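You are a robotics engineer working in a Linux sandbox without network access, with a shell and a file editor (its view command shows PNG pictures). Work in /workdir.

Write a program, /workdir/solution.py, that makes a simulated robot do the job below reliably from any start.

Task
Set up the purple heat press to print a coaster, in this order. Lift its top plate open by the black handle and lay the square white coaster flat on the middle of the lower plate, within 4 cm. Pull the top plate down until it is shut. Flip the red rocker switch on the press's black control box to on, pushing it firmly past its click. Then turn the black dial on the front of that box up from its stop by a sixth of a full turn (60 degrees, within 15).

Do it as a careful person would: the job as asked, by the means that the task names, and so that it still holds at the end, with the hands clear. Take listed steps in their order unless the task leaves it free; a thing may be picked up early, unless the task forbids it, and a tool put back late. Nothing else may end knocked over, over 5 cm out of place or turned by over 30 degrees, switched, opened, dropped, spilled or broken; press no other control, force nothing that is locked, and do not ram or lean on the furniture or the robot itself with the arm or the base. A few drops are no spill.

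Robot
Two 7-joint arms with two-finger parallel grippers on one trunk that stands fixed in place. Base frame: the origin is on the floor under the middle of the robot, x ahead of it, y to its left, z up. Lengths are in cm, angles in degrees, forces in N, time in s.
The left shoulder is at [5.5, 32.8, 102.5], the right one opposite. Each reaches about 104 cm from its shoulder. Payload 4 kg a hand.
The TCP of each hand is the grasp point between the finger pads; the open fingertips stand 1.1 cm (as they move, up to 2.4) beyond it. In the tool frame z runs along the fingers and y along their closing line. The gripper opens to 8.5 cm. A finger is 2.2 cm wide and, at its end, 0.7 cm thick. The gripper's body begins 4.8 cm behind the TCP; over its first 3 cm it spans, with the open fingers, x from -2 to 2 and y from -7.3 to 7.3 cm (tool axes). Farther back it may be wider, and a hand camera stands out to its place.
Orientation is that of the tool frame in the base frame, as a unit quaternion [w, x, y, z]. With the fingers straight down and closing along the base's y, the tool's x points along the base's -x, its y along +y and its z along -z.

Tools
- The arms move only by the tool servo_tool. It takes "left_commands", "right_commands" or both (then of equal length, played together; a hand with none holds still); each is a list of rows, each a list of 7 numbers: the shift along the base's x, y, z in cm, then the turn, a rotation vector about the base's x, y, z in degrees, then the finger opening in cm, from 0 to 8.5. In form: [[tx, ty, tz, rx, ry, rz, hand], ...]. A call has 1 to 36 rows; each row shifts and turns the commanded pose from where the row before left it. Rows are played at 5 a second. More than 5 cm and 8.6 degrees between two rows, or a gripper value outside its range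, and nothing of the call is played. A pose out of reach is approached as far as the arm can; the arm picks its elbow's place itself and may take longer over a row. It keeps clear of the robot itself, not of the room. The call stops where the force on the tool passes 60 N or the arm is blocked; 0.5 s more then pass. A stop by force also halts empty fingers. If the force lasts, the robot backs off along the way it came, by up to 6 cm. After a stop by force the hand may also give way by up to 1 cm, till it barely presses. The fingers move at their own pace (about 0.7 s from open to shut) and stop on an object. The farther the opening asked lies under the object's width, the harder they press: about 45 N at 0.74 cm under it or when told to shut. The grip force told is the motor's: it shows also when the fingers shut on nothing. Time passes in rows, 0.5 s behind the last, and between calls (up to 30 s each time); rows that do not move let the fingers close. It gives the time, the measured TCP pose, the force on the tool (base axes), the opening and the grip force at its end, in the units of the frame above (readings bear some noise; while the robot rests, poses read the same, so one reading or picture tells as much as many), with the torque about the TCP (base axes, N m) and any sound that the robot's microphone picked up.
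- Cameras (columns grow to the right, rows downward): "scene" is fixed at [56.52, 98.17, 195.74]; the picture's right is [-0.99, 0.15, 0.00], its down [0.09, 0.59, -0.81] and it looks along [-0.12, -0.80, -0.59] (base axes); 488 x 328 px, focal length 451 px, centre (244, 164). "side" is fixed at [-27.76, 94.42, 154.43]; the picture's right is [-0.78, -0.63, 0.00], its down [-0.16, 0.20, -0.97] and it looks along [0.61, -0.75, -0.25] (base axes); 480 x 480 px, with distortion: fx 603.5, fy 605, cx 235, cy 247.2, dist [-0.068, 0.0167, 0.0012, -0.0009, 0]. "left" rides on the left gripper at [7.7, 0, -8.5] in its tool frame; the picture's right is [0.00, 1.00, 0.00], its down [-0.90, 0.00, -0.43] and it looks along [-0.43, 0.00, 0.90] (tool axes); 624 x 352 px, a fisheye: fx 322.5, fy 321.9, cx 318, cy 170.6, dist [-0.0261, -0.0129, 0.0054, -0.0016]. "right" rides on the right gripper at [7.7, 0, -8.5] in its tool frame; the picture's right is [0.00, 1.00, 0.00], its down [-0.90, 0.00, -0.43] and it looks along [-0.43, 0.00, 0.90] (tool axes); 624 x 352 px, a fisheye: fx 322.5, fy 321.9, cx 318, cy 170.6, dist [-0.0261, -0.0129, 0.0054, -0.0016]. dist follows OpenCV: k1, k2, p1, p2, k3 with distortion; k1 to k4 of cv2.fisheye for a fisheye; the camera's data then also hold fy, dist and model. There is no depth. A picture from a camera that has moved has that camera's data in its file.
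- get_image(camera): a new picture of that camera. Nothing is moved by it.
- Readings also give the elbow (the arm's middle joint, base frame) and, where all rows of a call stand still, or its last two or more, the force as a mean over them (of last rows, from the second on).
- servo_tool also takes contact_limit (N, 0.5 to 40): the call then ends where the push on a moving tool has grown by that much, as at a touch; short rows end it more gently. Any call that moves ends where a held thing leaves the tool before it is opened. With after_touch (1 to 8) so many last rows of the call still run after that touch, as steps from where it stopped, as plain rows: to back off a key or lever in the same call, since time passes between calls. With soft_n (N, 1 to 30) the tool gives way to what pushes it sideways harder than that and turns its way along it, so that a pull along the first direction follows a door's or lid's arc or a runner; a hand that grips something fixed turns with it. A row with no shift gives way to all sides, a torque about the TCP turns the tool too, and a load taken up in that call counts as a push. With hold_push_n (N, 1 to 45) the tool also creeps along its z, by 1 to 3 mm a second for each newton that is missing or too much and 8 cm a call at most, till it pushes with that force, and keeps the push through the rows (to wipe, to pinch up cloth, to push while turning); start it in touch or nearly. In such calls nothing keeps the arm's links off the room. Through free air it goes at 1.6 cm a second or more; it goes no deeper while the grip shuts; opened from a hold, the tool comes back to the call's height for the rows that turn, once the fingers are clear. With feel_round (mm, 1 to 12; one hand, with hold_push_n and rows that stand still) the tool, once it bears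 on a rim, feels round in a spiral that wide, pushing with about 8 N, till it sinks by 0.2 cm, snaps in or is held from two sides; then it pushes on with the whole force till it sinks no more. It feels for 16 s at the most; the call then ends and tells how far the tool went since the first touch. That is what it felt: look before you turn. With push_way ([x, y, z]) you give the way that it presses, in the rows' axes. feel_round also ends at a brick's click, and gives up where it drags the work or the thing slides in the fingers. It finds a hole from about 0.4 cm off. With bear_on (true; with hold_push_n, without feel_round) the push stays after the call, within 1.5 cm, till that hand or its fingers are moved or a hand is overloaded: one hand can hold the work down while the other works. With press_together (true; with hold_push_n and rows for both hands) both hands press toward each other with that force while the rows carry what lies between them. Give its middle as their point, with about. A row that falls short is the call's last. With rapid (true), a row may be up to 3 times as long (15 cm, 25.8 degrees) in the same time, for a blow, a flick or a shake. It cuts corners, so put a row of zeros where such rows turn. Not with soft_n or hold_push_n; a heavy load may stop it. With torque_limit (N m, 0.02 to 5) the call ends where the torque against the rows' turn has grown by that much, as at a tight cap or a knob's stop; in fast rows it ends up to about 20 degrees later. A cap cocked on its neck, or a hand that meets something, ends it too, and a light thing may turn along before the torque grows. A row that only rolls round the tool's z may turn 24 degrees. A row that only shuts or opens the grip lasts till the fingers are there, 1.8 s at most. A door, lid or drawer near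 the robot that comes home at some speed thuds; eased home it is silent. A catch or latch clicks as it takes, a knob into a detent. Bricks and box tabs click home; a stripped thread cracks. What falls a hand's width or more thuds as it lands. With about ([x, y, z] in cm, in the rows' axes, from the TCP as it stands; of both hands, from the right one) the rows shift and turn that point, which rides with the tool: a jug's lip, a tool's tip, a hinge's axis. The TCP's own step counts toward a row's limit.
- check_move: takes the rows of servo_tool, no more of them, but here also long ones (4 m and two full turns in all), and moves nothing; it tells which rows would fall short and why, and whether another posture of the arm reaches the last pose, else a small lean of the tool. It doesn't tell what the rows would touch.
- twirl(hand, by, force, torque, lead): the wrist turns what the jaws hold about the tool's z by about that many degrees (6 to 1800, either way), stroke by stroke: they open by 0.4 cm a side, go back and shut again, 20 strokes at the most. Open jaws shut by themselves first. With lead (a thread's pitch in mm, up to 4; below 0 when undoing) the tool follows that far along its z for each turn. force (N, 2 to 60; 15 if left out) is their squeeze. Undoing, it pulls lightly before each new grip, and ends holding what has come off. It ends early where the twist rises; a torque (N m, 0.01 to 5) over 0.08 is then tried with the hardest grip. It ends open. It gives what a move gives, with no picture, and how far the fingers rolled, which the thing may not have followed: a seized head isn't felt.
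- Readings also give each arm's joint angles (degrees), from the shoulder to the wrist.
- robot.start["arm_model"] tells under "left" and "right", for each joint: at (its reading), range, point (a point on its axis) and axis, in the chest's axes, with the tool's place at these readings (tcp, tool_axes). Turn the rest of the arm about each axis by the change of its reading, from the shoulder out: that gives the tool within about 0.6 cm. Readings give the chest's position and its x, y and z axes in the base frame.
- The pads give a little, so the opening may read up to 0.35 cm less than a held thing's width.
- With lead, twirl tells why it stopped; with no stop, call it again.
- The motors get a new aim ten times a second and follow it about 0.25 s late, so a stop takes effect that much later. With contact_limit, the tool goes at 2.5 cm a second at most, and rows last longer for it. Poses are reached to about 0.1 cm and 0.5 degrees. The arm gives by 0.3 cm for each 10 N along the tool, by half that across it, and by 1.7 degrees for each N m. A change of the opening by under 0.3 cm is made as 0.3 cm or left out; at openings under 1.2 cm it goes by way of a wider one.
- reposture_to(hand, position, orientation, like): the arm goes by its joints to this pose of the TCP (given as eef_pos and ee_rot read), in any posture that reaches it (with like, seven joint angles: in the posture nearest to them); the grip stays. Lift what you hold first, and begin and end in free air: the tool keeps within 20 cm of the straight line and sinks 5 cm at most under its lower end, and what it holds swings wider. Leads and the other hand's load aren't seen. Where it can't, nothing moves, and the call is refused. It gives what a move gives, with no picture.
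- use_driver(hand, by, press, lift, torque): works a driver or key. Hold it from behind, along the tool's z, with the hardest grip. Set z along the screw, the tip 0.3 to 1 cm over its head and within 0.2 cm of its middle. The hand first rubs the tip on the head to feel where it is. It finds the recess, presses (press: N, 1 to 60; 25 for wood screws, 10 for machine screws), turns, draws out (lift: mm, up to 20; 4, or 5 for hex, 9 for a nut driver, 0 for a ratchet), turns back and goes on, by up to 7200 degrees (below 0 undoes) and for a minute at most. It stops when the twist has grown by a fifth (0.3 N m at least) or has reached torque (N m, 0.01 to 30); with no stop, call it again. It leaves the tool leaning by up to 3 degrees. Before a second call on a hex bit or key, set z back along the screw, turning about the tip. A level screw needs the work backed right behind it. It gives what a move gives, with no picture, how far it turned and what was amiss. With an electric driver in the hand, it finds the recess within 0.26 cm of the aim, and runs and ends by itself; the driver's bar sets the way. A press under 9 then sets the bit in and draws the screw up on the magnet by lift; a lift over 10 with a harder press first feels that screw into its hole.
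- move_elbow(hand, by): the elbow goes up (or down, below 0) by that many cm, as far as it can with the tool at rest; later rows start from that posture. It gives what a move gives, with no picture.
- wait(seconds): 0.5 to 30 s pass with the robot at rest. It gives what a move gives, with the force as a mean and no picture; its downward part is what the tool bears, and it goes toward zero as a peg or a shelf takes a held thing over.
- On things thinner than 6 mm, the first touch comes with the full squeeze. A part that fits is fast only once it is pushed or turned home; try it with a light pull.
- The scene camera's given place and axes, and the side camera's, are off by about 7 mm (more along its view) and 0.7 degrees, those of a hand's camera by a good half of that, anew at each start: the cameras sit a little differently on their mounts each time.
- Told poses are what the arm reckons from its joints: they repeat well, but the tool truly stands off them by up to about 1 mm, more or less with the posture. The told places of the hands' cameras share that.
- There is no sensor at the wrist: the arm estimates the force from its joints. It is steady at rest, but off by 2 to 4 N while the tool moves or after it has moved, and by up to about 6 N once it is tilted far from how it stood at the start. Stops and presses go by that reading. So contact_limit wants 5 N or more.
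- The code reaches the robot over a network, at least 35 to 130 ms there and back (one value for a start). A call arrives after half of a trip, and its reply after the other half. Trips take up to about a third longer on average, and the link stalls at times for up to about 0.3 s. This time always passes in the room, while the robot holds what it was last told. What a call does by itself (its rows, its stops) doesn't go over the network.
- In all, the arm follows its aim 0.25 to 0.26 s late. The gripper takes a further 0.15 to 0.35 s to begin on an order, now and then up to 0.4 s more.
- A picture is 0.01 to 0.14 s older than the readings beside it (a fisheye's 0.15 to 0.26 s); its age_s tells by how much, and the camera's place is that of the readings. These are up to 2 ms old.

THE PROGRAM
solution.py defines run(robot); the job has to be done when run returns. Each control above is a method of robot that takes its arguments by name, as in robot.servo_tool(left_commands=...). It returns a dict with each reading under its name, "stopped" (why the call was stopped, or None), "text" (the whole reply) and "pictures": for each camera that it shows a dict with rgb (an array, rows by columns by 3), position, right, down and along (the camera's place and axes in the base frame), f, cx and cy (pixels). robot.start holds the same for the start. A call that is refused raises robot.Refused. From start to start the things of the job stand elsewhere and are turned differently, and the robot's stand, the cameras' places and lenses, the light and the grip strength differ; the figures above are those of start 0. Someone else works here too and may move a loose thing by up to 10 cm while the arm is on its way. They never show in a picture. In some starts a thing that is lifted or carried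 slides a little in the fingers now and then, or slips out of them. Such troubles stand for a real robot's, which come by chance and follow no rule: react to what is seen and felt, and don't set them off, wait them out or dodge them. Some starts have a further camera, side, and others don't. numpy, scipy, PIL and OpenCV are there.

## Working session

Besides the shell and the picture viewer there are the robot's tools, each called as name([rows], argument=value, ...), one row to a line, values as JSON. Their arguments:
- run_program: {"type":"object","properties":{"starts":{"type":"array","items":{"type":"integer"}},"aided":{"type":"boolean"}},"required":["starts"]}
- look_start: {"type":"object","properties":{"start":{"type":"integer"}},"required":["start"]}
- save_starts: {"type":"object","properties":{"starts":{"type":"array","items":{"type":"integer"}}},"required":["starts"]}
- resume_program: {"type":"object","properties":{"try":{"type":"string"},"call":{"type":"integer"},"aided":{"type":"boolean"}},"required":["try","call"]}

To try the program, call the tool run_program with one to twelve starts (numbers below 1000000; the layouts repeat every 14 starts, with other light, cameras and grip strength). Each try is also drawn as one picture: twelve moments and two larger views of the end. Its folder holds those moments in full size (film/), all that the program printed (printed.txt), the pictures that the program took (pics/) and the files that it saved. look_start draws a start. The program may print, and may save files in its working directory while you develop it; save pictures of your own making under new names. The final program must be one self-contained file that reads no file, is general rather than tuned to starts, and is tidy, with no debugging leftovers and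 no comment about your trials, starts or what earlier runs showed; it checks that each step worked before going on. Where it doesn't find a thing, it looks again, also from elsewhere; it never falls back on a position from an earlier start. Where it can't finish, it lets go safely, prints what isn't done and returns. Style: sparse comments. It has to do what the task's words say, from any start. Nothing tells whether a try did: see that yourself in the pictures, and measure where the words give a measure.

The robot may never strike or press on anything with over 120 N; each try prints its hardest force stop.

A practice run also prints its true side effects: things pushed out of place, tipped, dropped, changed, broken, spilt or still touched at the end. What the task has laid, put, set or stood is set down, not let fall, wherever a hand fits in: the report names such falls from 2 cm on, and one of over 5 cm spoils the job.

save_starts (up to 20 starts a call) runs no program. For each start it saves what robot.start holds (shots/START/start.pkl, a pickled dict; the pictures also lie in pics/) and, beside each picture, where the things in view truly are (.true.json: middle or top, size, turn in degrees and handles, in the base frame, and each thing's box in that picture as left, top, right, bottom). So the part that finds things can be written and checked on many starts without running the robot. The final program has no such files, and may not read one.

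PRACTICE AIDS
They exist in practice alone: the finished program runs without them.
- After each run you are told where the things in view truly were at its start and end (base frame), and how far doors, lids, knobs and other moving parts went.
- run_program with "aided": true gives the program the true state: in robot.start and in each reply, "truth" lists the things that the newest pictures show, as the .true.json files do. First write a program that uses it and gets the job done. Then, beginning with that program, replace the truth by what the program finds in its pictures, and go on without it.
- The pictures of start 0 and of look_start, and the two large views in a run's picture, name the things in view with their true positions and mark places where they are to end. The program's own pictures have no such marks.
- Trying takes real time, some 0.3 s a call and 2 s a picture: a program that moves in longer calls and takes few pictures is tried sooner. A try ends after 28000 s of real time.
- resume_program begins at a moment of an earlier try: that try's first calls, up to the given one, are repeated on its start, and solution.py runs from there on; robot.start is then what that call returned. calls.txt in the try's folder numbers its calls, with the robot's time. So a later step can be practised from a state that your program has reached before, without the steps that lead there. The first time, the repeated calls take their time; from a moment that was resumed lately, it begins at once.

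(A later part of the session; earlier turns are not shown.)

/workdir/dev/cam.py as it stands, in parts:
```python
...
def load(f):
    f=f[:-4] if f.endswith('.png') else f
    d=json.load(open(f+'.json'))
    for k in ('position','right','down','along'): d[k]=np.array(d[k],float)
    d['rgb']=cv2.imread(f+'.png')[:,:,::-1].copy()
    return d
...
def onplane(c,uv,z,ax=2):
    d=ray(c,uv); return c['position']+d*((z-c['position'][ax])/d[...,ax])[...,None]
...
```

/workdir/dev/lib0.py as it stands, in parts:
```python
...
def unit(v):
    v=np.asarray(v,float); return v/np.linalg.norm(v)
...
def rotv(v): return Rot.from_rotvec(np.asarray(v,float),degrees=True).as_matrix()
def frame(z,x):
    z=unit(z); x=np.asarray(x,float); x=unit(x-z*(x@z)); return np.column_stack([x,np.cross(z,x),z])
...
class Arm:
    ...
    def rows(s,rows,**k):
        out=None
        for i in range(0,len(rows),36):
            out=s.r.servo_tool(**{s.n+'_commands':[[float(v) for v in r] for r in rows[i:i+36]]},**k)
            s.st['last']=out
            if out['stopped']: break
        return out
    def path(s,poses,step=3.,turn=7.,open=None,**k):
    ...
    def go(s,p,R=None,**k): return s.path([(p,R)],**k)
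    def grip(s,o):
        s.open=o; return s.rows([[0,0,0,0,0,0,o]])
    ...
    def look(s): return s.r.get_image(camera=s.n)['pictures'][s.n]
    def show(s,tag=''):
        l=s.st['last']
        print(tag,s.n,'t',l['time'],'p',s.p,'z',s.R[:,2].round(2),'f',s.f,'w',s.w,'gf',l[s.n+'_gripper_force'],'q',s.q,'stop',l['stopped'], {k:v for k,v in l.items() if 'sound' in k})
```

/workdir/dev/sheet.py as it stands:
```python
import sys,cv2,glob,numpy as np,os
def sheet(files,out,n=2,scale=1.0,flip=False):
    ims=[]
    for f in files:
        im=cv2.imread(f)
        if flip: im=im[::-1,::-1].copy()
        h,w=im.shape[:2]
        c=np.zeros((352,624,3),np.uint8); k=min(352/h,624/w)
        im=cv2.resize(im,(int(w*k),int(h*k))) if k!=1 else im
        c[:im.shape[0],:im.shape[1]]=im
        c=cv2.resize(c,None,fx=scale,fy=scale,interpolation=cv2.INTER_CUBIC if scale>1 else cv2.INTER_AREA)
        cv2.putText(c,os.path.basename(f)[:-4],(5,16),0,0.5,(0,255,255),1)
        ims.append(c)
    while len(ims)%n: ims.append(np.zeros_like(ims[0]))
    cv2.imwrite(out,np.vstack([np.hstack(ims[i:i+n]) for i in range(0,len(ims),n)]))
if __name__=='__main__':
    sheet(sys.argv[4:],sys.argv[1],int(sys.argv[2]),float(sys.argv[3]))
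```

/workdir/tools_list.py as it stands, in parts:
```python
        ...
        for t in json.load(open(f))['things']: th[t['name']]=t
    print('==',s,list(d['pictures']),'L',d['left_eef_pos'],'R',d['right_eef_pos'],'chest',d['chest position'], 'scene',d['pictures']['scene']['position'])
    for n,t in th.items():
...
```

View /workdir/view/s.png

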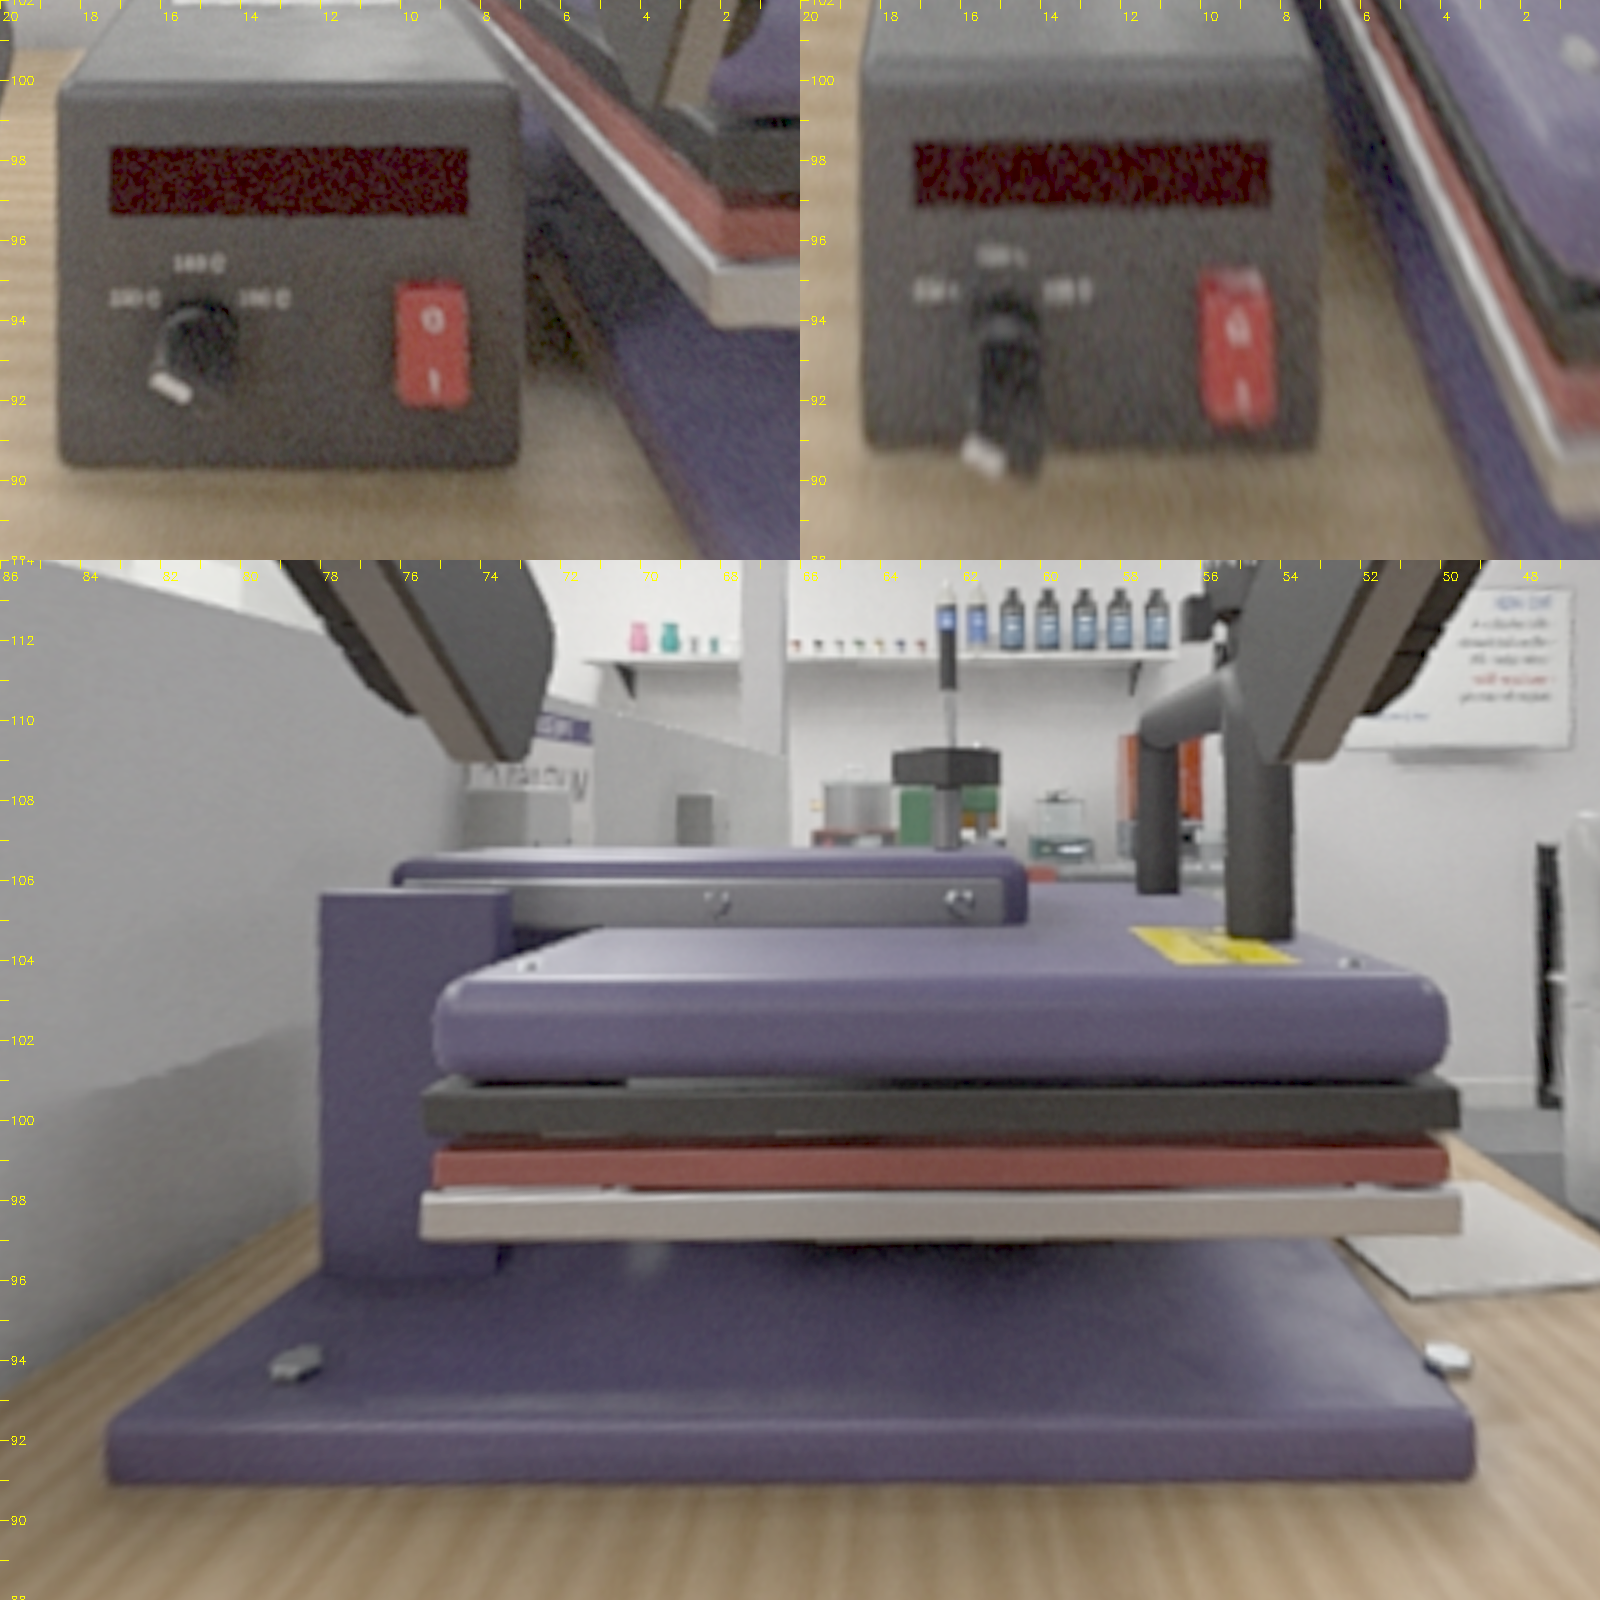

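```bash
cd /workdir; cat > dev/kin.py <<'E'
import numpy as np, pickle
from lib0 import *
class Kin:
    def __init__(s,start,name):
        m=start['arm_model'][name]; C=np.array(start['chest axes']).T; o=np.array(start['chest position'])
        s.at=np.array(m['at']); s.lo,s.hi=np.array(m['range']).T
        s.pt=np.array(m['point'])@C.T+o; s.ax=np.array([unit(a) for a in m['axis']])@C.T
        s.tcp=C@m['tcp']+o; s.R0=C@np.array(m['tool_axes']).T
        s.K=np.array([np.cross(np.eye(3),a) for a in s.ax]); s.K2=s.K@s.K
    def fk(s,q):
        a=np.radians(np.asarray(q)-s.at)[:,None,None]
        Rs=np.eye(3)+np.sin(a)*s.K+(1-np.cos(a))*s.K2
        R=np.eye(3); t=np.zeros(3); P=[];A=[]
        for i in range(7):
            P.append(R@s.pt[i]+t); A.append(R@s.ax[i])
            R=R@Rs[i]; t=P[-1]-R@s.pt[i]
        return R@s.tcp+t,R@s.R0,np.array(P),np.array(A)
    def ik(s,p,R,q,it=40,margin=3):
        q=np.array(q,float)
        for _ in range(it):
            p1,R1,P,A=s.fk(q)
            e=np.r_[(p-p1)/30,Rot.from_matrix(R@R1.T).as_rotvec()]
            if np.abs(e).max()<2e-3: return q
            J=np.vstack([np.cross(A,p1-P).T/30,A.T])
            free=np.ones(7)
            for _ in range(2):
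                Jf=J*free
                d=np.degrees(Jf.T@np.linalg.solve(Jf@Jf.T+2e-3*np.eye(6),e))
                d*=min(1,25/np.abs(d).max())
                hit=((q+d<s.lo+margin)|(q+d>s.hi-margin))&((q<=s.lo+margin+1e-6)|(q>=s.hi-margin-1e-6))
                if not hit.any(): break
                free[hit]=0
            q=np.clip(q+d,s.lo+margin,s.hi-margin)
        return None
    def margin(s,q): return np.minimum(q-s.lo,s.hi-q).min()
    def all(s,p,R,n=60,seed=0):
        rng=np.random.default_rng(seed); out=[]
        for _ in range(n):
            q=s.ik(np.array(p,float),R,rng.uniform(s.lo,s.hi)*.9)
            if q is not None: out.append(q)
        return out
def tool(yaw,pitch,roll=0):
    """yaw from +x, pitch below horizontal; roll 0: camera on upper/far side; 180: lower/near side; 90: camera on the right"""
    R0=frame([1,0,0],[0,0,1])
    return rotv([0,0,yaw])@rotv([0,pitch,0])@rotv([roll,0,0])@R0
if __name__=='__main__':
    st=pickle.load(open('shots/0/start.pkl','rb'))
    k=Kin(st,'right'); print(k.fk([-44.9,58.6,-55.1,42.7,-11.5,99.5,-87.1])[0]); print(tool(0,90,180).round(2), tool(0,0,90).round(2))
    def rep(tag,k,p,R):
        S=k.all(p,R,80); S=[q for q in S if k.fk(q)[2][3][2]>95]
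        S.sort(key=lambda q:-k.margin(q))
        print(tag,len(S))
        seen=[]
        for q in S:
            key=(q[1]>0,q[5]>0)
            if key in seen: continue
            seen.append(key)
            print('    ',q.round(0),'m',k.margin(q).round(0),'elbow',k.fk(q)[2][3].round(0))
    for x,y in((36,-39),(56,-39)):
        for yaw in(60,90):
            for roll in (90,-90):
                rep(f'pinch {x} {y} yaw {yaw} roll {roll}',k,[x,y,90.25],tool(yaw,0,roll))
E
PYTHONPATH=dev python3 dev/kin.py
cat > dev/t1.py <<'E'
import sys; sys.path.insert(0,'dev')
from cam import *
D='runs/002_start0/pics/'
c=load(D+'003_right'); print(onplane(c,np.array([[329,77],[351,427],[650,95]])/1.3,90))
c=load(D+'006_right'); print(onplane(c,np.array([[965-811,18],[1047-811,290]])/1.3,90))
c=load(D+'000_scene'); print(onplane(c,np.array([[248,168],[276,327],[381,258]]),90),onplane(c,np.array([[381,258],[345,177],[314,237]]),74))
E
python3 dev/t1.py
```

```text
[[ 35.22711812 -38.24979247  90.        ]
 [ 91.37515428 -38.47036     90.        ]
 [ 34.60747813  -0.46652476  90.        ]]
[[ 35.0156549  -37.94901196  90.        ]
 [ 77.38523382 -38.27390258  90.        ]]
[[ 33.85406547 -40.87928797  90.        ]
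 [ 37.53980691  29.64101806  90.        ]
 [  0.56850234  10.9173396   90.        ]] [[ -7.89777307  -2.28525702  74.        ]
 [-10.57777784 -49.05690857  74.        ]
 [ 12.79733334 -15.84220264  74.        ]]Traceback (most recent call last):
  File "/workdir/dev/kin.py", line 2, in <module>
    from lib0 import *
  File "/workdir/dev/lib0.py", line 1, in <module>
    import numpy as np, cv2, pickle
ModuleNotFoundError: No module named 'cv2'
```

```bash
cd /workdir; echo $PYTHONPATH; time python3 dev/kin.py
```

```text
[ 62.25087221 -38.64352013 109.6318531 ]
[[-1. -0.  0.]
 [-0.  1.  0.]
 [-0. -0. -1.]] [[ 0.  0.  1.]
 [-1. -0.  0.]
 [ 0. -1.  0.]]
pinch 36 -39 yaw 60 roll 90 24
     [-104.   84.  -54.  119.  -18.   53.   45.] m 26.0 elbow [ -5. -73. 107.]
     [-66.  63.   1. 120. 126. -89. -87.] m 25.0 elbow [ 21. -67. 122.]
     [ 88. -69. 151. 121. -38.  67.  73.] m 24.0 elbow [  7. -72. 118.]
     [  72.  -86.  124.  121.  167.  -52. -139.] m 8.0 elbow [ -6. -73. 106.]
pinch 36 -39 yaw 60 roll -90 26
     [-102.   81.  -51.  119.  -22.   54. -130.] m 26.0 elbow [ -3. -73. 109.]
     [-92.  72. -35. 119. 143. -64.  68.] m 26.0 elbow [  4. -73. 116.]
     [  73.  -84.  126.  121.  -15.   52. -136.] m 24.0 elbow [ -5. -73. 107.]
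     [ 76. -81. 131. 121. 159. -55.  51.] m 16.0 elbow [ -3. -74. 110.]
pinch 36 -39 yaw 90 roll 90 24
     [ 92. -86. 121.  99.  -5.  81.  32.] m 36.0 elbow [  9. -75. 106.]
     [-80.  79. -48.  96. -15.  83.  43.] m 34.0 elbow [ 13. -74. 111.]
     [ -56.   66.   -8.   97.  143.  -99. -106.] m 18.0 elbow [ 27. -65. 120.]
     [  87. -100.  103.   99. -170.  -81. -168.] m 5.0 elbow [  5. -75.  96.]
pinch 36 -39 yaw 90 roll -90 31
     [  96.  -80.  130.   99.  -11.   83. -139.] m 34.0 elbow [ 12. -74. 110.]
     [ -77.   76.  -42.   96.  -19.   85. -132.] m 32.0 elbow [ 15. -73. 113.]
     [-76.  75. -41.  96. 160. -86.  49.] m 15.0 elbow [ 15. -73. 114.]
     [114. -67. 161.  98. 150. -95.  67.] m 14.0 elbow [ 23. -68. 119.]
pinch 56 -39 yaw 60 roll 90 26
     [-73.  80. -49.  96. -43.  57.  52.] m 46.0 elbow [ 17. -73. 111.]
     [106. -77. 135.  99. -45.  60.  55.] m 40.0 elbow [ 19. -72. 112.]
     [ -58.   68.  -23.   97.  115.  -77. -113.] m 40.0 elbow [ 26. -66. 118.]
     [  99.  -87.  120.   99.  152.  -50. -139.] m 23.0 elbow [ 14. -74. 105.]
pinch 56 -39 yaw 60 roll -90 25
     [ -69.   76.  -42.   96.  -50.   62. -123.] m 49.0 elbow [ 20. -71. 113.]
     [-58.  68. -22.  97. 115. -77.  67.] m 40.0 elbow [ 26. -66. 118.]
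     [ 107.  -76.  137.   99.  -47.   61. -123.] m 38.0 elbow [ 19. -71. 113.]
     [108. -75. 139.  99. 130. -64.  59.] m 36.0 elbow [ 20. -71. 114.]
pinch 56 -39 yaw 90 roll 90 17
     [-56.  86. -50.  60. -24.  94.  32.] m 23.0 elbow [ 29. -68. 106.]
     [122. -85. 131.  63. -23.  94.  33.] m 23.0 elbow [ 29. -68. 107.]
     [ 126.  -81.  143.   63.  147.  -98. -141.] m 19.0 elbow [ 32. -66. 110.]
     [ -50.   80.  -31.   61.  141. -100. -139.] m 17.0 elbow [ 32. -65. 110.]
pinch 56 -39 yaw 90 roll -90 27
     [ -57.   87.  -54.   60.  -21.   93. -151.] m 24.0 elbow [ 28. -69. 105.]
     [ 120.  -87.  126.   63.  -19.   93. -150.] m 24.0 elbow [ 28. -69. 105.]
     [-55.  85. -49.  60. 155. -94.  32.] m 20.0 elbow [ 29. -68. 106.]
     [126. -80. 144.  63. 146. -99.  40.] m 18.0 elbow [ 32. -65. 110.]
real	0m3.603s
user	0m3.503s
sys	0m0.126s
```

```bash
cd /workdir; cat > dev/t2.py <<'E'
from kin import *
st=pickle.load(open('shots/0/start.pkl','rb'))
k=Kin(st,'right')
def best(p,R,like,n=25):
    rng=np.random.default_rng(0); S=[]
    for i in range(n):
        q=k.ik(np.array(p,float),R,np.clip(like+rng.normal(0,30,7),k.lo+5,k.hi-5))
        if q is not None and k.fk(q)[2][3][2]>100 and q[5]>-20 and abs(q[4])<120: S.append(q)
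    S.sort(key=lambda q:-k.margin(q))
    return S[0] if S else None
like=np.array([-70,60,-40,100,-30,50,45.])
for px,py in((75,-10),(75,-5),(80,-15),(85,0),(95,-10),(90,-5)):
  print(px,py)
  for ang,pitches in((0,(0,15,30)),(50,(25,40,55))):
    a=np.radians(17.8+ang); p=[px-29.4*np.cos(a),py,102.5+29.4*np.sin(a)]
    for pitch in pitches:
      s=''
      for beta in (0,25):
        R=tool(0,pitch,0)@rotv([beta,0,0])@rotv([0,0,90])
        q=best(p,R,like)
        s+=' | '+('none'.ljust(45) if q is None else f'{q.round(0).astype(int)} m{k.margin(q):.0f}'.ljust(45))
      print('  ',ang,pitch,s)
print(R.round(2))
E
python3 dev/t2.py
```

```text
75 -10
   0 0  | none                                          | none                                         
   0 15  | [ -76  -86  -45  132 -100   57  -48] m13      | none                                         
   0 30  | [-59 -47 -66 121 -58  25 -73] m24             | [ -56  -24  -60  133 -107   34   -2] m12     
   50 25  | [-90 -29 -89  82 -24  33 -95] m63             | [-105  -12 -104   90  -64   33  -43] m55     
   50 40  | [-107  -27 -102   63  -23   59  -96] m58      | [ -8  11 -30  74  -7  44 -94] m71            
   50 55  | [  29   26   -1   36   17   87 -116] m30      | [  -6   21  -36   52    2   69 -105] m48     
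75 -5
   0 0  | none                                          | none                                         
   0 15  | [-74 -89 -47 125 -95  55 -61] m20             | none                                         
   0 30  | [-60 -50 -71 115 -49  28 -88] m30             | [ -59  -29  -69  129 -108   31  -10] m16     
   50 25  | [-92 -43 -75  77 -50  45 -85] m68             | [-99 -19 -98  88 -68  35 -47] m57            
   50 40  | [-111  -28 -114   56  -13   61 -107] m54      | [   9   12  -18   71   -3   43 -101] m69     
   50 55  | [  33   33   -8   25   25   93 -120] m23      | [  10   22  -17   49   -4   70 -106] m47     
80 -15
   0 0  | none                                          | none                                         
   0 15  | [-102  -93  -33  135 -112   86  -42] m10      | none                                         
   0 30  | [ -62  -12  -91  122 -105  -19  -10] m23      | [ -65   -8  -67  129 -109   28   12] m16     
   50 25  | [-104  -29  -93   80  -39   33  -79] m65      | [-29  13 -47  85 -16  21 -73] m60            
   50 40  | [  18   18  -11   60   28   59 -122] m53      | [  6  15  -1  67 -26  50 -77] m65            
   50 55  | [  25   31   13   27    2   89 -105] m25      | [  2  26  -9  42 -16  76 -92] m40            
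85 0
   0 0  | none                                          | none                                         
   0 15  | [-76 -53 -93 109 -64   2 -81] m36             | none                                         
   0 30  | [-80 -57 -78  99 -62  35 -83] m46             | [ -89  -28 -100  113 -111   27  -10] m32     
   50 25  | [-117  -38 -117   53  -13   42 -113] m51      | [ 44  23  31  69 -37  26 -73] m67            
   50 40  | [  42   41   26   20    5   76 -118] m18      | [ 27  29  10  46 -16  52 -96] m44            
   50 55  | none                                          | none                                         
95 -10
   0 0  | none                                          | none                                         
   0 15  | none                                          | none                                         
   0 30  | [-100  -43  -95   99  -71   23  -58] m46      | [-115  -54  -80  106 -115   73  -21] m39     
   50 25  | [ 50  46  80  46 -51  48 -89] m44             | [ 18  32  16  53 -44  36 -62] m51            
   50 40  | none                                          | [ 12  45  15  15 -33  69 -88] m13            
   50 55  | none                                          | none                                         
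90 -5
   0 0  | none                                          | none                                         
   0 15  | [ -94  -86  -57  111 -111   53  -56] m34      | none                                         
   0 30  | [-89 -46 -90 100 -60  24 -75] m45             | [-102  -36  -94  111 -109   46  -13] m34     
   50 25  | [  47   32   32   52   14   40 -124] m50      | [ 29  26  21  62 -41  30 -66] m60            
   50 40  | none                                          | [ 21  35  13  36 -26  59 -89] m34            
   50 55  | none                                          | none                                         
[[ 0.24 -0.82  0.52]
 [-0.91 -0.    0.42]
 [-0.35 -0.57 -0.74]]/workdir/dev/kin.py:29: RuntimeWarning: divide by zero encountered in scalar divide
  d*=min(1,25/np.abs(d).max())
```

```bash
cd /workdir; cat >> dev/lib0.py <<'E'
def tool(yaw,pitch,roll=0):
    return rotv([0,0,yaw])@rotv([0,pitch,0])@rotv([roll,0,0])@frame([1,0,0],[0,0,1])
def truth(o,name):
    for t in o.get('truth',[]) if not isinstance(o.get('truth'),dict) else o['truth']['things']:
        if t['name']==name: return t
def note(o):
    print('   ',[l for l in o['text'].split('\n') if not l.startswith(('left_','right_','chest','time'))])
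E
cat > dev/x1.py <<'E'

def run(robot):
    st={'last':robot.start}
    L,A=Arm(robot,'left',st),Arm(robot,'right',st)
    px,py,pz=truth(robot.start,'heat press top platen')['pivot']
    def hp(ang):
        a=np.radians(17.82+ang); return np.array([px-29.41*np.cos(a),py,pz+29.41*np.sin(a)])
    R=tool(0,35,90)
    A.open=5
    o=A.path([([38,-33,120],None),(hp(0)-R[:,2]*9,R)]); A.show('pre'); note(o); A.look()
    o=A.go(hp(0)+R[:,2]*0.3,step=1.5); A.show('at'); note(o); A.look()
    o=A.grip(0); A.show('grip'); note(o)
    w=A.w
    o=A.grip(w+0.5); A.show('loose'); note(o)
    for ang in (2,5,10,15,20,25,30,35,40,45,48,50,51):
        R=tool(0,35+ang*.2,90)
        o=A.go(hp(ang)+R[:,2]*.3,R,step=1); A.show(str(ang)); note(o)
        t=truth(robot.get_image(camera='scene'),'heat press top platen') if ang in(5,25,45,51) else None
        print(t and t['now'])
    A.grip(4.5); A.go(A.p-A.R[:,2]*10); A.show('away'); A.look()
    robot.wait(seconds=3)
    print(truth(robot.get_image(camera='scene'),'heat press top platen'))
    robot.get_image(camera='side')
E
cat dev/lib0.py dev/x1.py > solution.py
```

```text
(no output)
```

run_program(starts=[0], aided=true)

```text
start 0: the program ran to its end; ended at 36 s after 29 calls; force stops 0; side effects: none; picture: runs/003_start0/film.png
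truly, at the start (base frame, cm): heat press top platen middle [63.4, -10.0, 102.4], turned to -0.0 degrees (shut 0.0, open 50.0); coaster blank middle [41.6, -9.1, 90.2], turned 172.0 degrees; heat press power switch middle [53.7, 9.5, 93.8], turned to -7.0 degrees (shut -7.0, open 7.0); heat press heat dial middle [53.0, 15.2, 93.8], turned to -0.0 degrees (shut 0.0, open 120.0); mug blank middle [42.0, 30.6, 94.8], turned -90.0 degrees; mug press jaw middle [56.9, 51.3, 97.0], turned to 80.0 degrees (shut 0.0, open 80.0); mug press heat dial middle [56.0, 60.2, 93.8], turned to -0.0 degrees (shut 0.0, open 120.0); press bench middle drawer middle [51.8, 45.0, 75.3], slid to 0.0 (shut 0.0, open 37.4); press cloth middle [44.0, 70.0, 90.3], its own corners [[50.6, 63.4, 90.1], [50.7, 64.0, 90.3], [50.3, 63.9, 90.4], [49.9, 63.5, 90.6]], 27% lying open
truly, at the end (base frame, cm): heat press top platen middle [63.4, -10.0, 102.4], turned to -0.0 degrees (shut 0.0, open 50.0); coaster blank middle [41.6, -9.1, 90.2], turned 172.0 degrees; heat press power switch middle [53.7, 9.5, 93.8], turned to -7.0 degrees (shut -7.0, open 7.0); heat press heat dial middle [53.0, 15.2, 93.8], turned to -0.0 degrees (shut 0.0, open 120.0); mug blank middle [42.0, 30.6, 94.8], turned -90.0 degrees; mug press jaw middle [56.9, 51.3, 97.0], turned to 80.0 degrees (shut 0.0, open 80.0); mug press heat dial middle [56.0, 60.2, 93.8], turned to -0.0 degrees (shut 0.0, open 120.0); press bench middle drawer middle [51.8, 45.0, 75.3], slid to 0.0 (shut 0.0, open 37.4); press cloth middle [44.0, 70.0, 90.3], its own corners [[50.6, 63.4, 90.1], [50.7, 64.0, 90.3], [50.3, 63.9, 90.4], [49.9, 63.5, 90.6]], 27% lying open
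truly, parts that move: heat press top platen turns from 0 (shut) to 50 (open) degrees: -0 at the start, -0 to -0 on the way, -0 at the end; heat press power switch turns from -7 (shut) to 7 (open) degrees: -7 at the start, -7 to -7 on the way, -7 at the end; heat press heat dial turns from 0 (shut) to 120 (open) degrees: -0 at the start, -0 to -0 on the way, -0 at the end; mug press jaw turns from 0 (shut) to 80 (open) degrees: 80 at the start, 80 to 80 on the way, 80 at the end; mug press heat dial turns from 0 (shut) to 120 (open) degrees: -0 at the start, -0 to -0 on the way, -0 at the end; press bench middle drawer slides from 0 (shut) to 374 (open) mm: 0 at the start, 0 to 0 on the way, 0 at the end
): the arm was blocked (hand on something outside); the commanded pose is now the measured one {}
    ["right joints allow a turn about the tool's z of: [110.0, -310.0]", 'stops so far: 4', 'stopped in row 8 (right hand): the arm was blocked (hand on something outside); the commanded pose is now the measured one']
-0.0
30 right t 22.5 p [ 60.44 -10.11 123.88] z [ 0.75 -0.01 -0.66] f [-0.7 -0.9 -0.6] w 2.67 gf 0.2 q [-94.5 -28.2 -92.3  77.3 -24.9  51.8 -94.7] stop None {}
    ["right joints allow a turn about the tool's z of: [100.0, -300.0]", 'stops so far: 4']
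None
35 right t 23.7 p [ 62.4  -10.03 125.75] z [ 0.74  0.   -0.67] f [-1.4 -0.7  0.8] w 2.67 gf 0.1 q [-101.6  -28.7  -96.    70.5  -26.9   56.4  -93.4] stop None {}
    ["right joints allow a turn about the tool's z of: [100.0, -300.0]", 'stops so far: 4']
None
40 right t 24.9 p [ 64.57  -9.97 127.19] z [ 0.73 -0.   -0.68] f [-1.2 -1.   1.2] w 2.67 gf 0.0 q [-109.9  -30.  -100.9   62.3  -28.    61.7  -94.1] stop None {}
    ["right joints allow a turn about the tool's z of: [90.0, -290.0]", 'stops so far: 4']
None
45 right t 26.1 p [ 66.74 -10.01 128.4 ] z [ 0.72  0.01 -0.69] f [-1.  -0.8  0.3] w 2.67 gf 0.0 q [-117.5  -31.6 -104.2   55.   -31.1   66.2  -93.1] stop None {}
    ["right joints allow a turn about the tool's z of: [90.0, -290.0]", 'stops so far: 4']
-0.0
48 right t 27.2 p [ 68.22  -9.96 129.25] z [ 0.71 -0.   -0.71] f [-0.1 -0.7  0.6] w 2.67 gf 0.0 q [-123.9  -33.7 -106.3   47.   -33.3   71.9  -94. ] stop None {}
    ["right joints allow a turn about the tool's z of: [90.0, -290.0]", 'stops so far: 4']
None
50 right t 27.9 p [ 69.05 -10.04 129.35] z [ 0.71  0.   -0.71] f [-0.6 -1.   0.1] w 2.67 gf 0.0 q [-126.1  -34.3 -107.2   45.1  -34.6   72.6  -94.1] stop None {}
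    ["right joints allow a turn about the tool's z of: [90.0, -290.0]", 'stops so far: 4']
None
51 right t 28.8 p [ 69.64  -9.94 129.79] z [ 0.7   0.   -0.71] f [-1.  -0.5  0.7] w 2.67 gf 0.1 q [-129.1  -35.2 -108.3   41.   -35.7   75.4  -94.1] stop None {}
    ["right joints allow a turn about the tool's z of: [80.0, -290.0]", 'stops so far: 4']
-0.0
away right t 31.7 p [ 62.64 -10.03 136.91] z [ 0.7   0.   -0.71] f [-1.7 -0.4  0.7] w 4.47 gf 0.1 q [-125.1  -29.8 -104.4   33.6  -32.8   86.6  -97. ] stop None {}
{'name': 'heat press top platen', 'centre': [63.4, -10.0, 102.4], 'handles': [[52.0, -10.0, 111.5]], 'moves': 'turns', 'axis': [0.0, 1.0, 0.0], 'pivot': [80.0, -10.0, 102.5], 'now': -0.0, 'shut_open': [0.0, 50.0]}
```

```bash
cd /workdir; grep -v "joints allow" runs/003_start0/printed.txt | head -20 | cut -c1-260; python3 dev/sheet.py view/s.png 2 1 $(ls runs/003_start0/pics/*.png | grep -v 000_ | head -4)
```

```text
pre right t 4.3 p [ 44.58  -9.99 116.71] z [ 0.82  0.   -0.58] f [-1.2 -1.3  2.1] w 5.05 gf 0.1 q [ -46.9  -35.3  -62.6  111.4  -17.9   33.5 -106.1] stop None {}
at right t 6.4 p [ 52.31 -10.03 111.29] z [ 0.82 -0.   -0.57] f [-1.8 -0.9  1.5] w 5.05 gf 0.0 q [ -69.   -30.9  -84.2  112.7  -21.1   18.8 -103. ] stop None {}
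grip right t 8.0 p [ 52.29 -10.04 111.21] z [ 0.82 -0.   -0.57] f [-2.8 -0.7  1.4] w 2.15 gf 44.4 q [ -68.9  -30.8  -84.3  112.8  -21.2   18.8 -103. ] stop None {}
loose right t 9.2 p [ 52.28 -10.04 111.33] z [ 0.82 -0.   -0.57] f [-1.8 -1.   1.9] w 2.67 gf 0.1 q [ -68.8  -30.8  -84.1  112.7  -21.1   18.9 -103. ] stop None {}
2 right t 10.2 p [ 52.35 -10.05 111.56] z [ 0.81  0.01 -0.59] f [ -6.3  -1.8 -10.7] w 2.85 gf 5.6 q [ -69.2  -30.   -84.1  111.5  -20.8   20.8 -102.4] stop None {}
None
5 right t 11.4 p [ 51.95 -10.17 111.95] z [ 0.77 -0.01 -0.64] f [ -6.6   1.3 -19.7] w 2.88 gf 9.2 q [ -69.8  -29.7  -83.3  108.2  -20.4   27.4 -102.1] stop None {}
0.0
10 right t 12.9 p [ 51.35 -10.58 112.42] z [ 0.73 -0.03 -0.69] f [-3.9 -0.8 -0.5] w 2.75 gf 2.1 q [ -70.9  -28.9  -83.2  104.3  -18.3   34.9 -103.4] stop stopped in row 5 (right hand): the arm was blocked (hand on something outside); the commanded pose is now 
None
15 right t 15.1 p [ 51.12 -10.71 112.81] z [ 0.66 -0.03 -0.75] f [-5.5 -0.1 -0.5] w 2.75 gf 2.6 q [ -74.9  -27.4  -85.1   99.2  -18.9   43.3 -101.5] stop stopped in row 8 (right hand): the arm was blocked (hand on something outside); the commanded pose is now 
None
20 right t 17.1 p [ 50.87 -10.77 113.32] z [ 0.61 -0.03 -0.79] f [-4.9 -1.2  0.6] w 2.75 gf 2.0 q [ -78.3  -27.   -86.6   95.   -19.8   50.1 -100. ] stop stopped in row 8 (right hand): the arm was blocked (hand on something outside); the commanded pose is now 
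None
25 right t 19.2 p [ 51.26 -10.64 115.17] z [ 0.59 -0.03 -0.81] f [-1.7  0.1  3.6] w 2.67 gf 0.0 q [-80.8 -26.7 -86.9  90.2 -20.4  55.3 -98.5] stop stopped in row 8 (right hand): the arm was blocked (hand on something outside); the commanded pose is now the mea
-0.0
30 right t 22.5 p [ 60.44 -10.11 123.88] z [ 0.75 -0.01 -0.66] f [-0.7 -0.9 -0.6] w 2.67 gf 0.2 q [-94.5 -28.2 -92.3  77.3 -24.9  51.8 -94.7] stop None {}
None
35 right t 23.7 p [ 62.4  -10.03 125.75] z [ 0.74  0.   -0.67] f [-1.4 -0.7  0.8] w 2.67 gf 0.1 q [-101.6  -28.7  -96.    70.5  -26.9   56.4  -93.4] stop None {}
None
```

View /workdir/view/s.png

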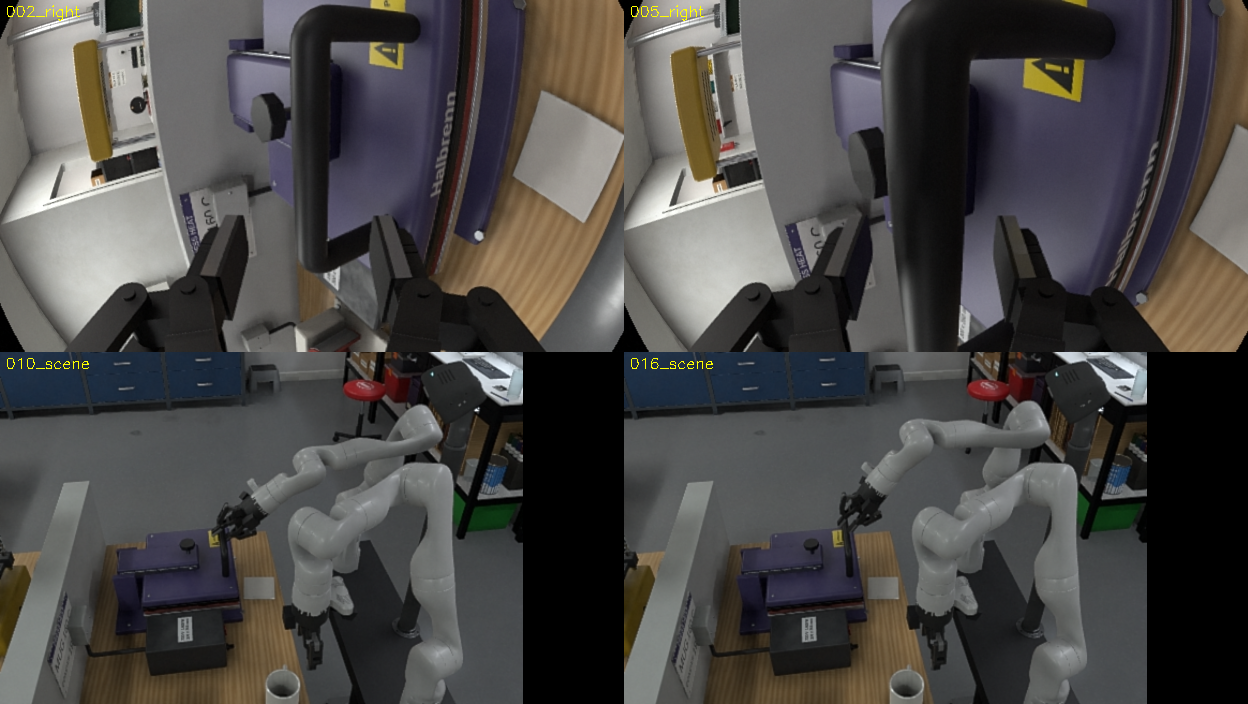

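```bash
cd /workdir; python3 - <<'E'
s=open('dev/lib0.py').read()
s=s[:s.index("    def show(s")]+'''    def show(s,tag=''):
        l=s.st['last']; z=s.R[:,2]
        extra=[x[:110] for x in l['text'].split('\\n') if not x.startswith(('left_','right_','chest','time','stops so far','right joints allow','left joints allow'))]
        print(tag,'t',l['time'],'p',s.p,'yaw/pitch %.1f %.1f'%(np.degrees(np.arctan2(z[1],z[0])),np.degrees(np.arcsin(-z[2]))),'f',s.f,'w',s.w,'gf',l[s.n+'_gripper_force'],'q',s.q.round().astype(int),*extra)
'''+s[s.index("def tool("):]
open('dev/lib0.py','w').write(s)
E
cat > dev/x1.py <<'E'

def run(robot):
    st={'last':robot.start}
    L,A=Arm(robot,'left',st),Arm(robot,'right',st)
    px,py,pz=truth(robot.start,'heat press top platen')['pivot']
    def hp(ang):
        a=np.radians(17.82+ang); return np.array([px-29.41*np.cos(a),py,pz+29.41*np.sin(a)])
    R=tool(0,75,90)
    A.open=5
    o=A.path([([38,-33,120],None),(hp(0)-R[:,2]*8,R)]); A.show('pre')
    o=A.go(hp(0)+R[:,2]*0.3,step=1.5); A.show('at')
    o=A.grip(0); A.show('grip')
    pp=hp(0); RR=R
    for ang in (1,2,3,4,5,7,10,15,20,25,30,35,40,45,48,50,51):
        R=tool(0,75-ang*.6,90)
        d=hp(ang)-pp; w=Rot.from_matrix(R@RR.T).as_rotvec(degrees=True); pp=hp(ang); RR=R
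        o=A.rows([[*(d/2),*(w/2),0]]*2); A.show(str(ang))
        if o['stopped']: break
    A.grip(4.5); A.go(A.p-A.R[:,2]*10); A.show('away'); A.look()
    robot.wait(seconds=3)
    print(truth(robot.get_image(camera='scene'),'heat press top platen')['now'])
    robot.get_image(camera='side')
E
cat dev/lib0.py dev/x1.py > solution.py
```

```text
(no output)
```

run_program(starts=[0], aided=true)

```text
start 0: the program ran to its end; ended at 31 s after 26 calls; force stops 0; side effects: none; picture: runs/004_start0/film.png
truly, at the start (base frame, cm): heat press top platen middle [63.4, -10.0, 102.4], turned to -0.0 degrees (shut 0.0, open 50.0); coaster blank middle [41.6, -9.1, 90.2], turned 172.0 degrees; heat press power switch middle [53.7, 9.5, 93.8], turned to -7.0 degrees (shut -7.0, open 7.0); heat press heat dial middle [53.0, 15.2, 93.8], turned to -0.0 degrees (shut 0.0, open 120.0); mug blank middle [42.0, 30.6, 94.8], turned -90.0 degrees; mug press jaw middle [56.9, 51.3, 97.0], turned to 80.0 degrees (shut 0.0, open 80.0); mug press heat dial middle [56.0, 60.2, 93.8], turned to -0.0 degrees (shut 0.0, open 120.0); press bench middle drawer middle [51.8, 45.0, 75.3], slid to 0.0 (shut 0.0, open 37.4); press cloth middle [44.0, 70.0, 90.3], its own corners [[50.6, 63.4, 90.1], [50.7, 64.0, 90.3], [50.3, 63.9, 90.4], [49.9, 63.5, 90.6]], 27% lying open
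truly, at the end (base frame, cm): heat press top platen middle [69.3, -10.0, 115.1], turned to 50.0 degrees (shut 0.0, open 50.0); coaster blank middle [41.6, -9.1, 90.2], turned 172.0 degrees; heat press lower platen top [62.0, -10.0, 99.2], turned -90.0 degrees; heat press power switch middle [53.7, 9.5, 93.8], turned to -7.0 degrees (shut -7.0, open 7.0); heat press heat dial middle [53.0, 15.2, 93.8], turned to -0.0 degrees (shut 0.0, open 120.0); mug blank middle [42.0, 30.6, 94.8], turned -90.0 degrees; mug press jaw middle [56.9, 51.3, 97.0], turned to 80.0 degrees (shut 0.0, open 80.0); mug press heat dial middle [56.0, 60.2, 93.8], turned to -0.0 degrees (shut 0.0, open 120.0); press bench middle drawer middle [51.8, 45.0, 75.3], slid to 0.0 (shut 0.0, open 37.4); press cloth middle [44.0, 70.0, 90.3], its own corners [[50.6, 63.4, 90.1], [50.7, 64.0, 90.3], [50.3, 63.9, 90.4], [49.9, 63.5, 90.6]], 27% lying open
truly, parts that move: heat press top platen turns from 0 (shut) to 50 (open) degrees: -0 at the start, -0 to 50 on the way, 50 at the end; heat press power switch turns from -7 (shut) to 7 (open) degrees: -7 at the start, -7 to -7 on the way, -7 at the end; heat press heat dial turns from 0 (shut) to 120 (open) degrees: -0 at the start, -0 to -0 on the way, -0 at the end; mug press jaw turns from 0 (shut) to 80 (open) degrees: 80 at the start, 80 to 80 on the way, 80 at the end; mug press heat dial turns from 0 (shut) to 120 (open) degrees: -0 at the start, -0 to -0 on the way, -0 at the end; press bench middle drawer slides from 0 (shut) to 374 (open) mm: 0 at the start, 0 to 0 on the way, 0 at the end
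 gf 0.0 q [-113  -29 -112   73  -26   80  -94]
grip t 7.1 p [ 52.04 -10.11 111.24] yaw/pitch 0.0 75.0 f [-0.4 -1.3  0.4] w 2.15 gf 44.9 q [-113  -29 -112   73  -26   80  -94]
1 t 8.1 p [ 52.05 -10.11 111.24] yaw/pitch -0.4 75.0 f [-6.5 -3.1 -5.4] w 2.12 gf 44.9 q [-112  -30 -111   73  -26   80  -94]
2 t 9.1 p [ 52.05 -10.11 111.25] yaw/pitch -1.0 74.8 f [ -5.4  -3.7 -13.9] w 2.12 gf 44.7 q [-112  -30 -111   73  -26   80  -94]
3 t 10.1 p [ 52.05 -10.11 111.26] yaw/pitch -0.7 74.4 f [-10.2  -4.7 -20.9] w 2.12 gf 44.9 q [-112  -29 -111   74  -26   79  -94]
4 t 11.0 p [ 52.13 -10.1  111.5 ] yaw/pitch -0.7 74.4 f [-12.9  -6.  -24.5] w 2.12 gf 45.1 q [-112  -30 -111   73  -26   80  -94]
5 t 12.0 p [ 52.28 -10.1  112.  ] yaw/pitch -1.5 73.8 f [-13.5  -6.3 -24.3] w 2.12 gf 44.7 q [-112  -29 -110   73  -26   80  -94]
7 t 13.0 p [ 53.   -10.06 114.02] yaw/pitch -1.2 72.3 f [-7.5 -2.2 -7.6] w 2.12 gf 44.4 q [-112  -29 -110   69  -26   81  -95]
10 t 14.0 p [ 53.65 -10.1  115.6 ] yaw/pitch -1.0 70.5 f [-9.8 -2.4 -4.9] w 2.15 gf 44.2 q [-112  -29 -109   67  -26   82  -95]
15 t 14.9 p [ 54.8  -10.07 117.92] yaw/pitch -1.0 67.5 f [-13.2  -2.2  -1.9] w 2.15 gf 45.1 q [-113  -28 -109   64  -25   82  -96]
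20 t 15.9 p [ 56.26 -10.09 120.21] yaw/pitch 0.2 64.5 f [-14.4  -3.    1.1] w 2.15 gf 44.8 q [-114  -28 -109   61  -25   82  -96]
25 t 16.9 p [ 57.97 -10.1  122.19] yaw/pitch -0.1 61.4 f [-12.9  -1.3   1.3] w 2.15 gf 44.9 q [-116  -29 -108   58  -26   81  -96]
30 t 17.9 p [ 59.84 -10.06 123.97] yaw/pitch -0.5 58.2 f [-10.2  -1.3   0. ] w 2.15 gf 44.9 q [-117  -30 -108   55  -27   80  -96]
35 t 18.9 p [ 61.92 -10.07 125.6 ] yaw/pitch 0.3 54.9 f [-9.5 -2.  -0.7] w 2.15 gf 44.8 q [-119  -30 -108   52  -29   79  -95]
40 t 19.9 p [ 64.02 -10.06 126.97] yaw/pitch 0.1 52.2 f [-8.6 -3.3 -0.4] w 2.12 gf 45.1 q [-122  -31 -110   49  -29   78  -96]
45 t 20.9 p [ 66.33 -10.08 128.22] yaw/pitch -0.4 49.1 f [-6.  -1.3 -1.2] w 2.15 gf 44.9 q [-125  -33 -110   46  -30   76  -96]
48 t 21.9 p [ 67.69 -10.07 128.89] yaw/pitch -0.1 47.2 f [-8.2 -1.9 -1.6] w 2.15 gf 44.3 q [-126  -33 -110   45  -32   75  -95]
50 t 22.9 p [ 68.6  -10.07 129.27] yaw/pitch -0.6 45.8 f [-7.6 -2.1 -2.2] w 2.15 gf 44.8 q [-127  -34 -110   44  -32   74  -95]
51 t 23.8 p [ 69.07 -10.06 129.44] yaw/pitch -0.1 45.3 f [-11.1  -2.9  -2.9] w 2.15 gf 45.0 q [-128  -34 -110   44  -33   73  -95]
away t 27.4 p [ 62.34 -10.05 136.71] yaw/pitch 0.2 44.4 f [ 0.5 -0.5 -0.5] w 4.47 gf 0.1 q [-122  -28 -105   37  -29   83  -98]
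50.0
```

```bash
cd /workdir; cat $(ls -d runs/* | tail -1)/printed.txt | cut -c1-230
```

```text
pre t 3.8 p [ 49.98  -9.95 119.19] yaw/pitch -0.2 75.1 f [-0.1 -1.7  0.7] w 5.05 gf 0.1 q [-113  -27 -109   60  -25   93  -97]
at t 5.5 p [ 52.05 -10.13 111.22] yaw/pitch 0.0 75.2 f [-1.2 -1.2  0.4] w 5.05 gf 0.0 q [-113  -29 -112   73  -26   80  -94]
grip t 7.1 p [ 52.04 -10.11 111.24] yaw/pitch 0.0 75.0 f [-0.4 -1.3  0.4] w 2.15 gf 44.9 q [-113  -29 -112   73  -26   80  -94]
1 t 8.1 p [ 52.05 -10.11 111.24] yaw/pitch -0.4 75.0 f [-6.5 -3.1 -5.4] w 2.12 gf 44.9 q [-112  -30 -111   73  -26   80  -94]
2 t 9.1 p [ 52.05 -10.11 111.25] yaw/pitch -1.0 74.8 f [ -5.4  -3.7 -13.9] w 2.12 gf 44.7 q [-112  -30 -111   73  -26   80  -94]
3 t 10.1 p [ 52.05 -10.11 111.26] yaw/pitch -0.7 74.4 f [-10.2  -4.7 -20.9] w 2.12 gf 44.9 q [-112  -29 -111   74  -26   79  -94]
4 t 11.0 p [ 52.13 -10.1  111.5 ] yaw/pitch -0.7 74.4 f [-12.9  -6.  -24.5] w 2.12 gf 45.1 q [-112  -30 -111   73  -26   80  -94]
5 t 12.0 p [ 52.28 -10.1  112.  ] yaw/pitch -1.5 73.8 f [-13.5  -6.3 -24.3] w 2.12 gf 44.7 q [-112  -29 -110   73  -26   80  -94]
7 t 13.0 p [ 53.   -10.06 114.02] yaw/pitch -1.2 72.3 f [-7.5 -2.2 -7.6] w 2.12 gf 44.4 q [-112  -29 -110   69  -26   81  -95]
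10 t 14.0 p [ 53.65 -10.1  115.6 ] yaw/pitch -1.0 70.5 f [-9.8 -2.4 -4.9] w 2.15 gf 44.2 q [-112  -29 -109   67  -26   82  -95]
15 t 14.9 p [ 54.8  -10.07 117.92] yaw/pitch -1.0 67.5 f [-13.2  -2.2  -1.9] w 2.15 gf 45.1 q [-113  -28 -109   64  -25   82  -96]
20 t 15.9 p [ 56.26 -10.09 120.21] yaw/pitch 0.2 64.5 f [-14.4  -3.    1.1] w 2.15 gf 44.8 q [-114  -28 -109   61  -25   82  -96]
25 t 16.9 p [ 57.97 -10.1  122.19] yaw/pitch -0.1 61.4 f [-12.9  -1.3   1.3] w 2.15 gf 44.9 q [-116  -29 -108   58  -26   81  -96]
30 t 17.9 p [ 59.84 -10.06 123.97] yaw/pitch -0.5 58.2 f [-10.2  -1.3   0. ] w 2.15 gf 44.9 q [-117  -30 -108   55  -27   80  -96]
35 t 18.9 p [ 61.92 -10.07 125.6 ] yaw/pitch 0.3 54.9 f [-9.5 -2.  -0.7] w 2.15 gf 44.8 q [-119  -30 -108   52  -29   79  -95]
40 t 19.9 p [ 64.02 -10.06 126.97] yaw/pitch 0.1 52.2 f [-8.6 -3.3 -0.4] w 2.12 gf 45.1 q [-122  -31 -110   49  -29   78  -96]
45 t 20.9 p [ 66.33 -10.08 128.22] yaw/pitch -0.4 49.1 f [-6.  -1.3 -1.2] w 2.15 gf 44.9 q [-125  -33 -110   46  -30   76  -96]
48 t 21.9 p [ 67.69 -10.07 128.89] yaw/pitch -0.1 47.2 f [-8.2 -1.9 -1.6] w 2.15 gf 44.3 q [-126  -33 -110   45  -32   75  -95]
50 t 22.9 p [ 68.6  -10.07 129.27] yaw/pitch -0.6 45.8 f [-7.6 -2.1 -2.2] w 2.15 gf 44.8 q [-127  -34 -110   44  -32   74  -95]
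51 t 23.8 p [ 69.07 -10.06 129.44] yaw/pitch -0.1 45.3 f [-11.1  -2.9  -2.9] w 2.15 gf 45.0 q [-128  -34 -110   44  -33   73  -95]
away t 27.4 p [ 62.34 -10.05 136.71] yaw/pitch 0.2 44.4 f [ 0.5 -0.5 -0.5] w 4.47 gf 0.1 q [-122  -28 -105   37  -29   83  -98]
50.0
```

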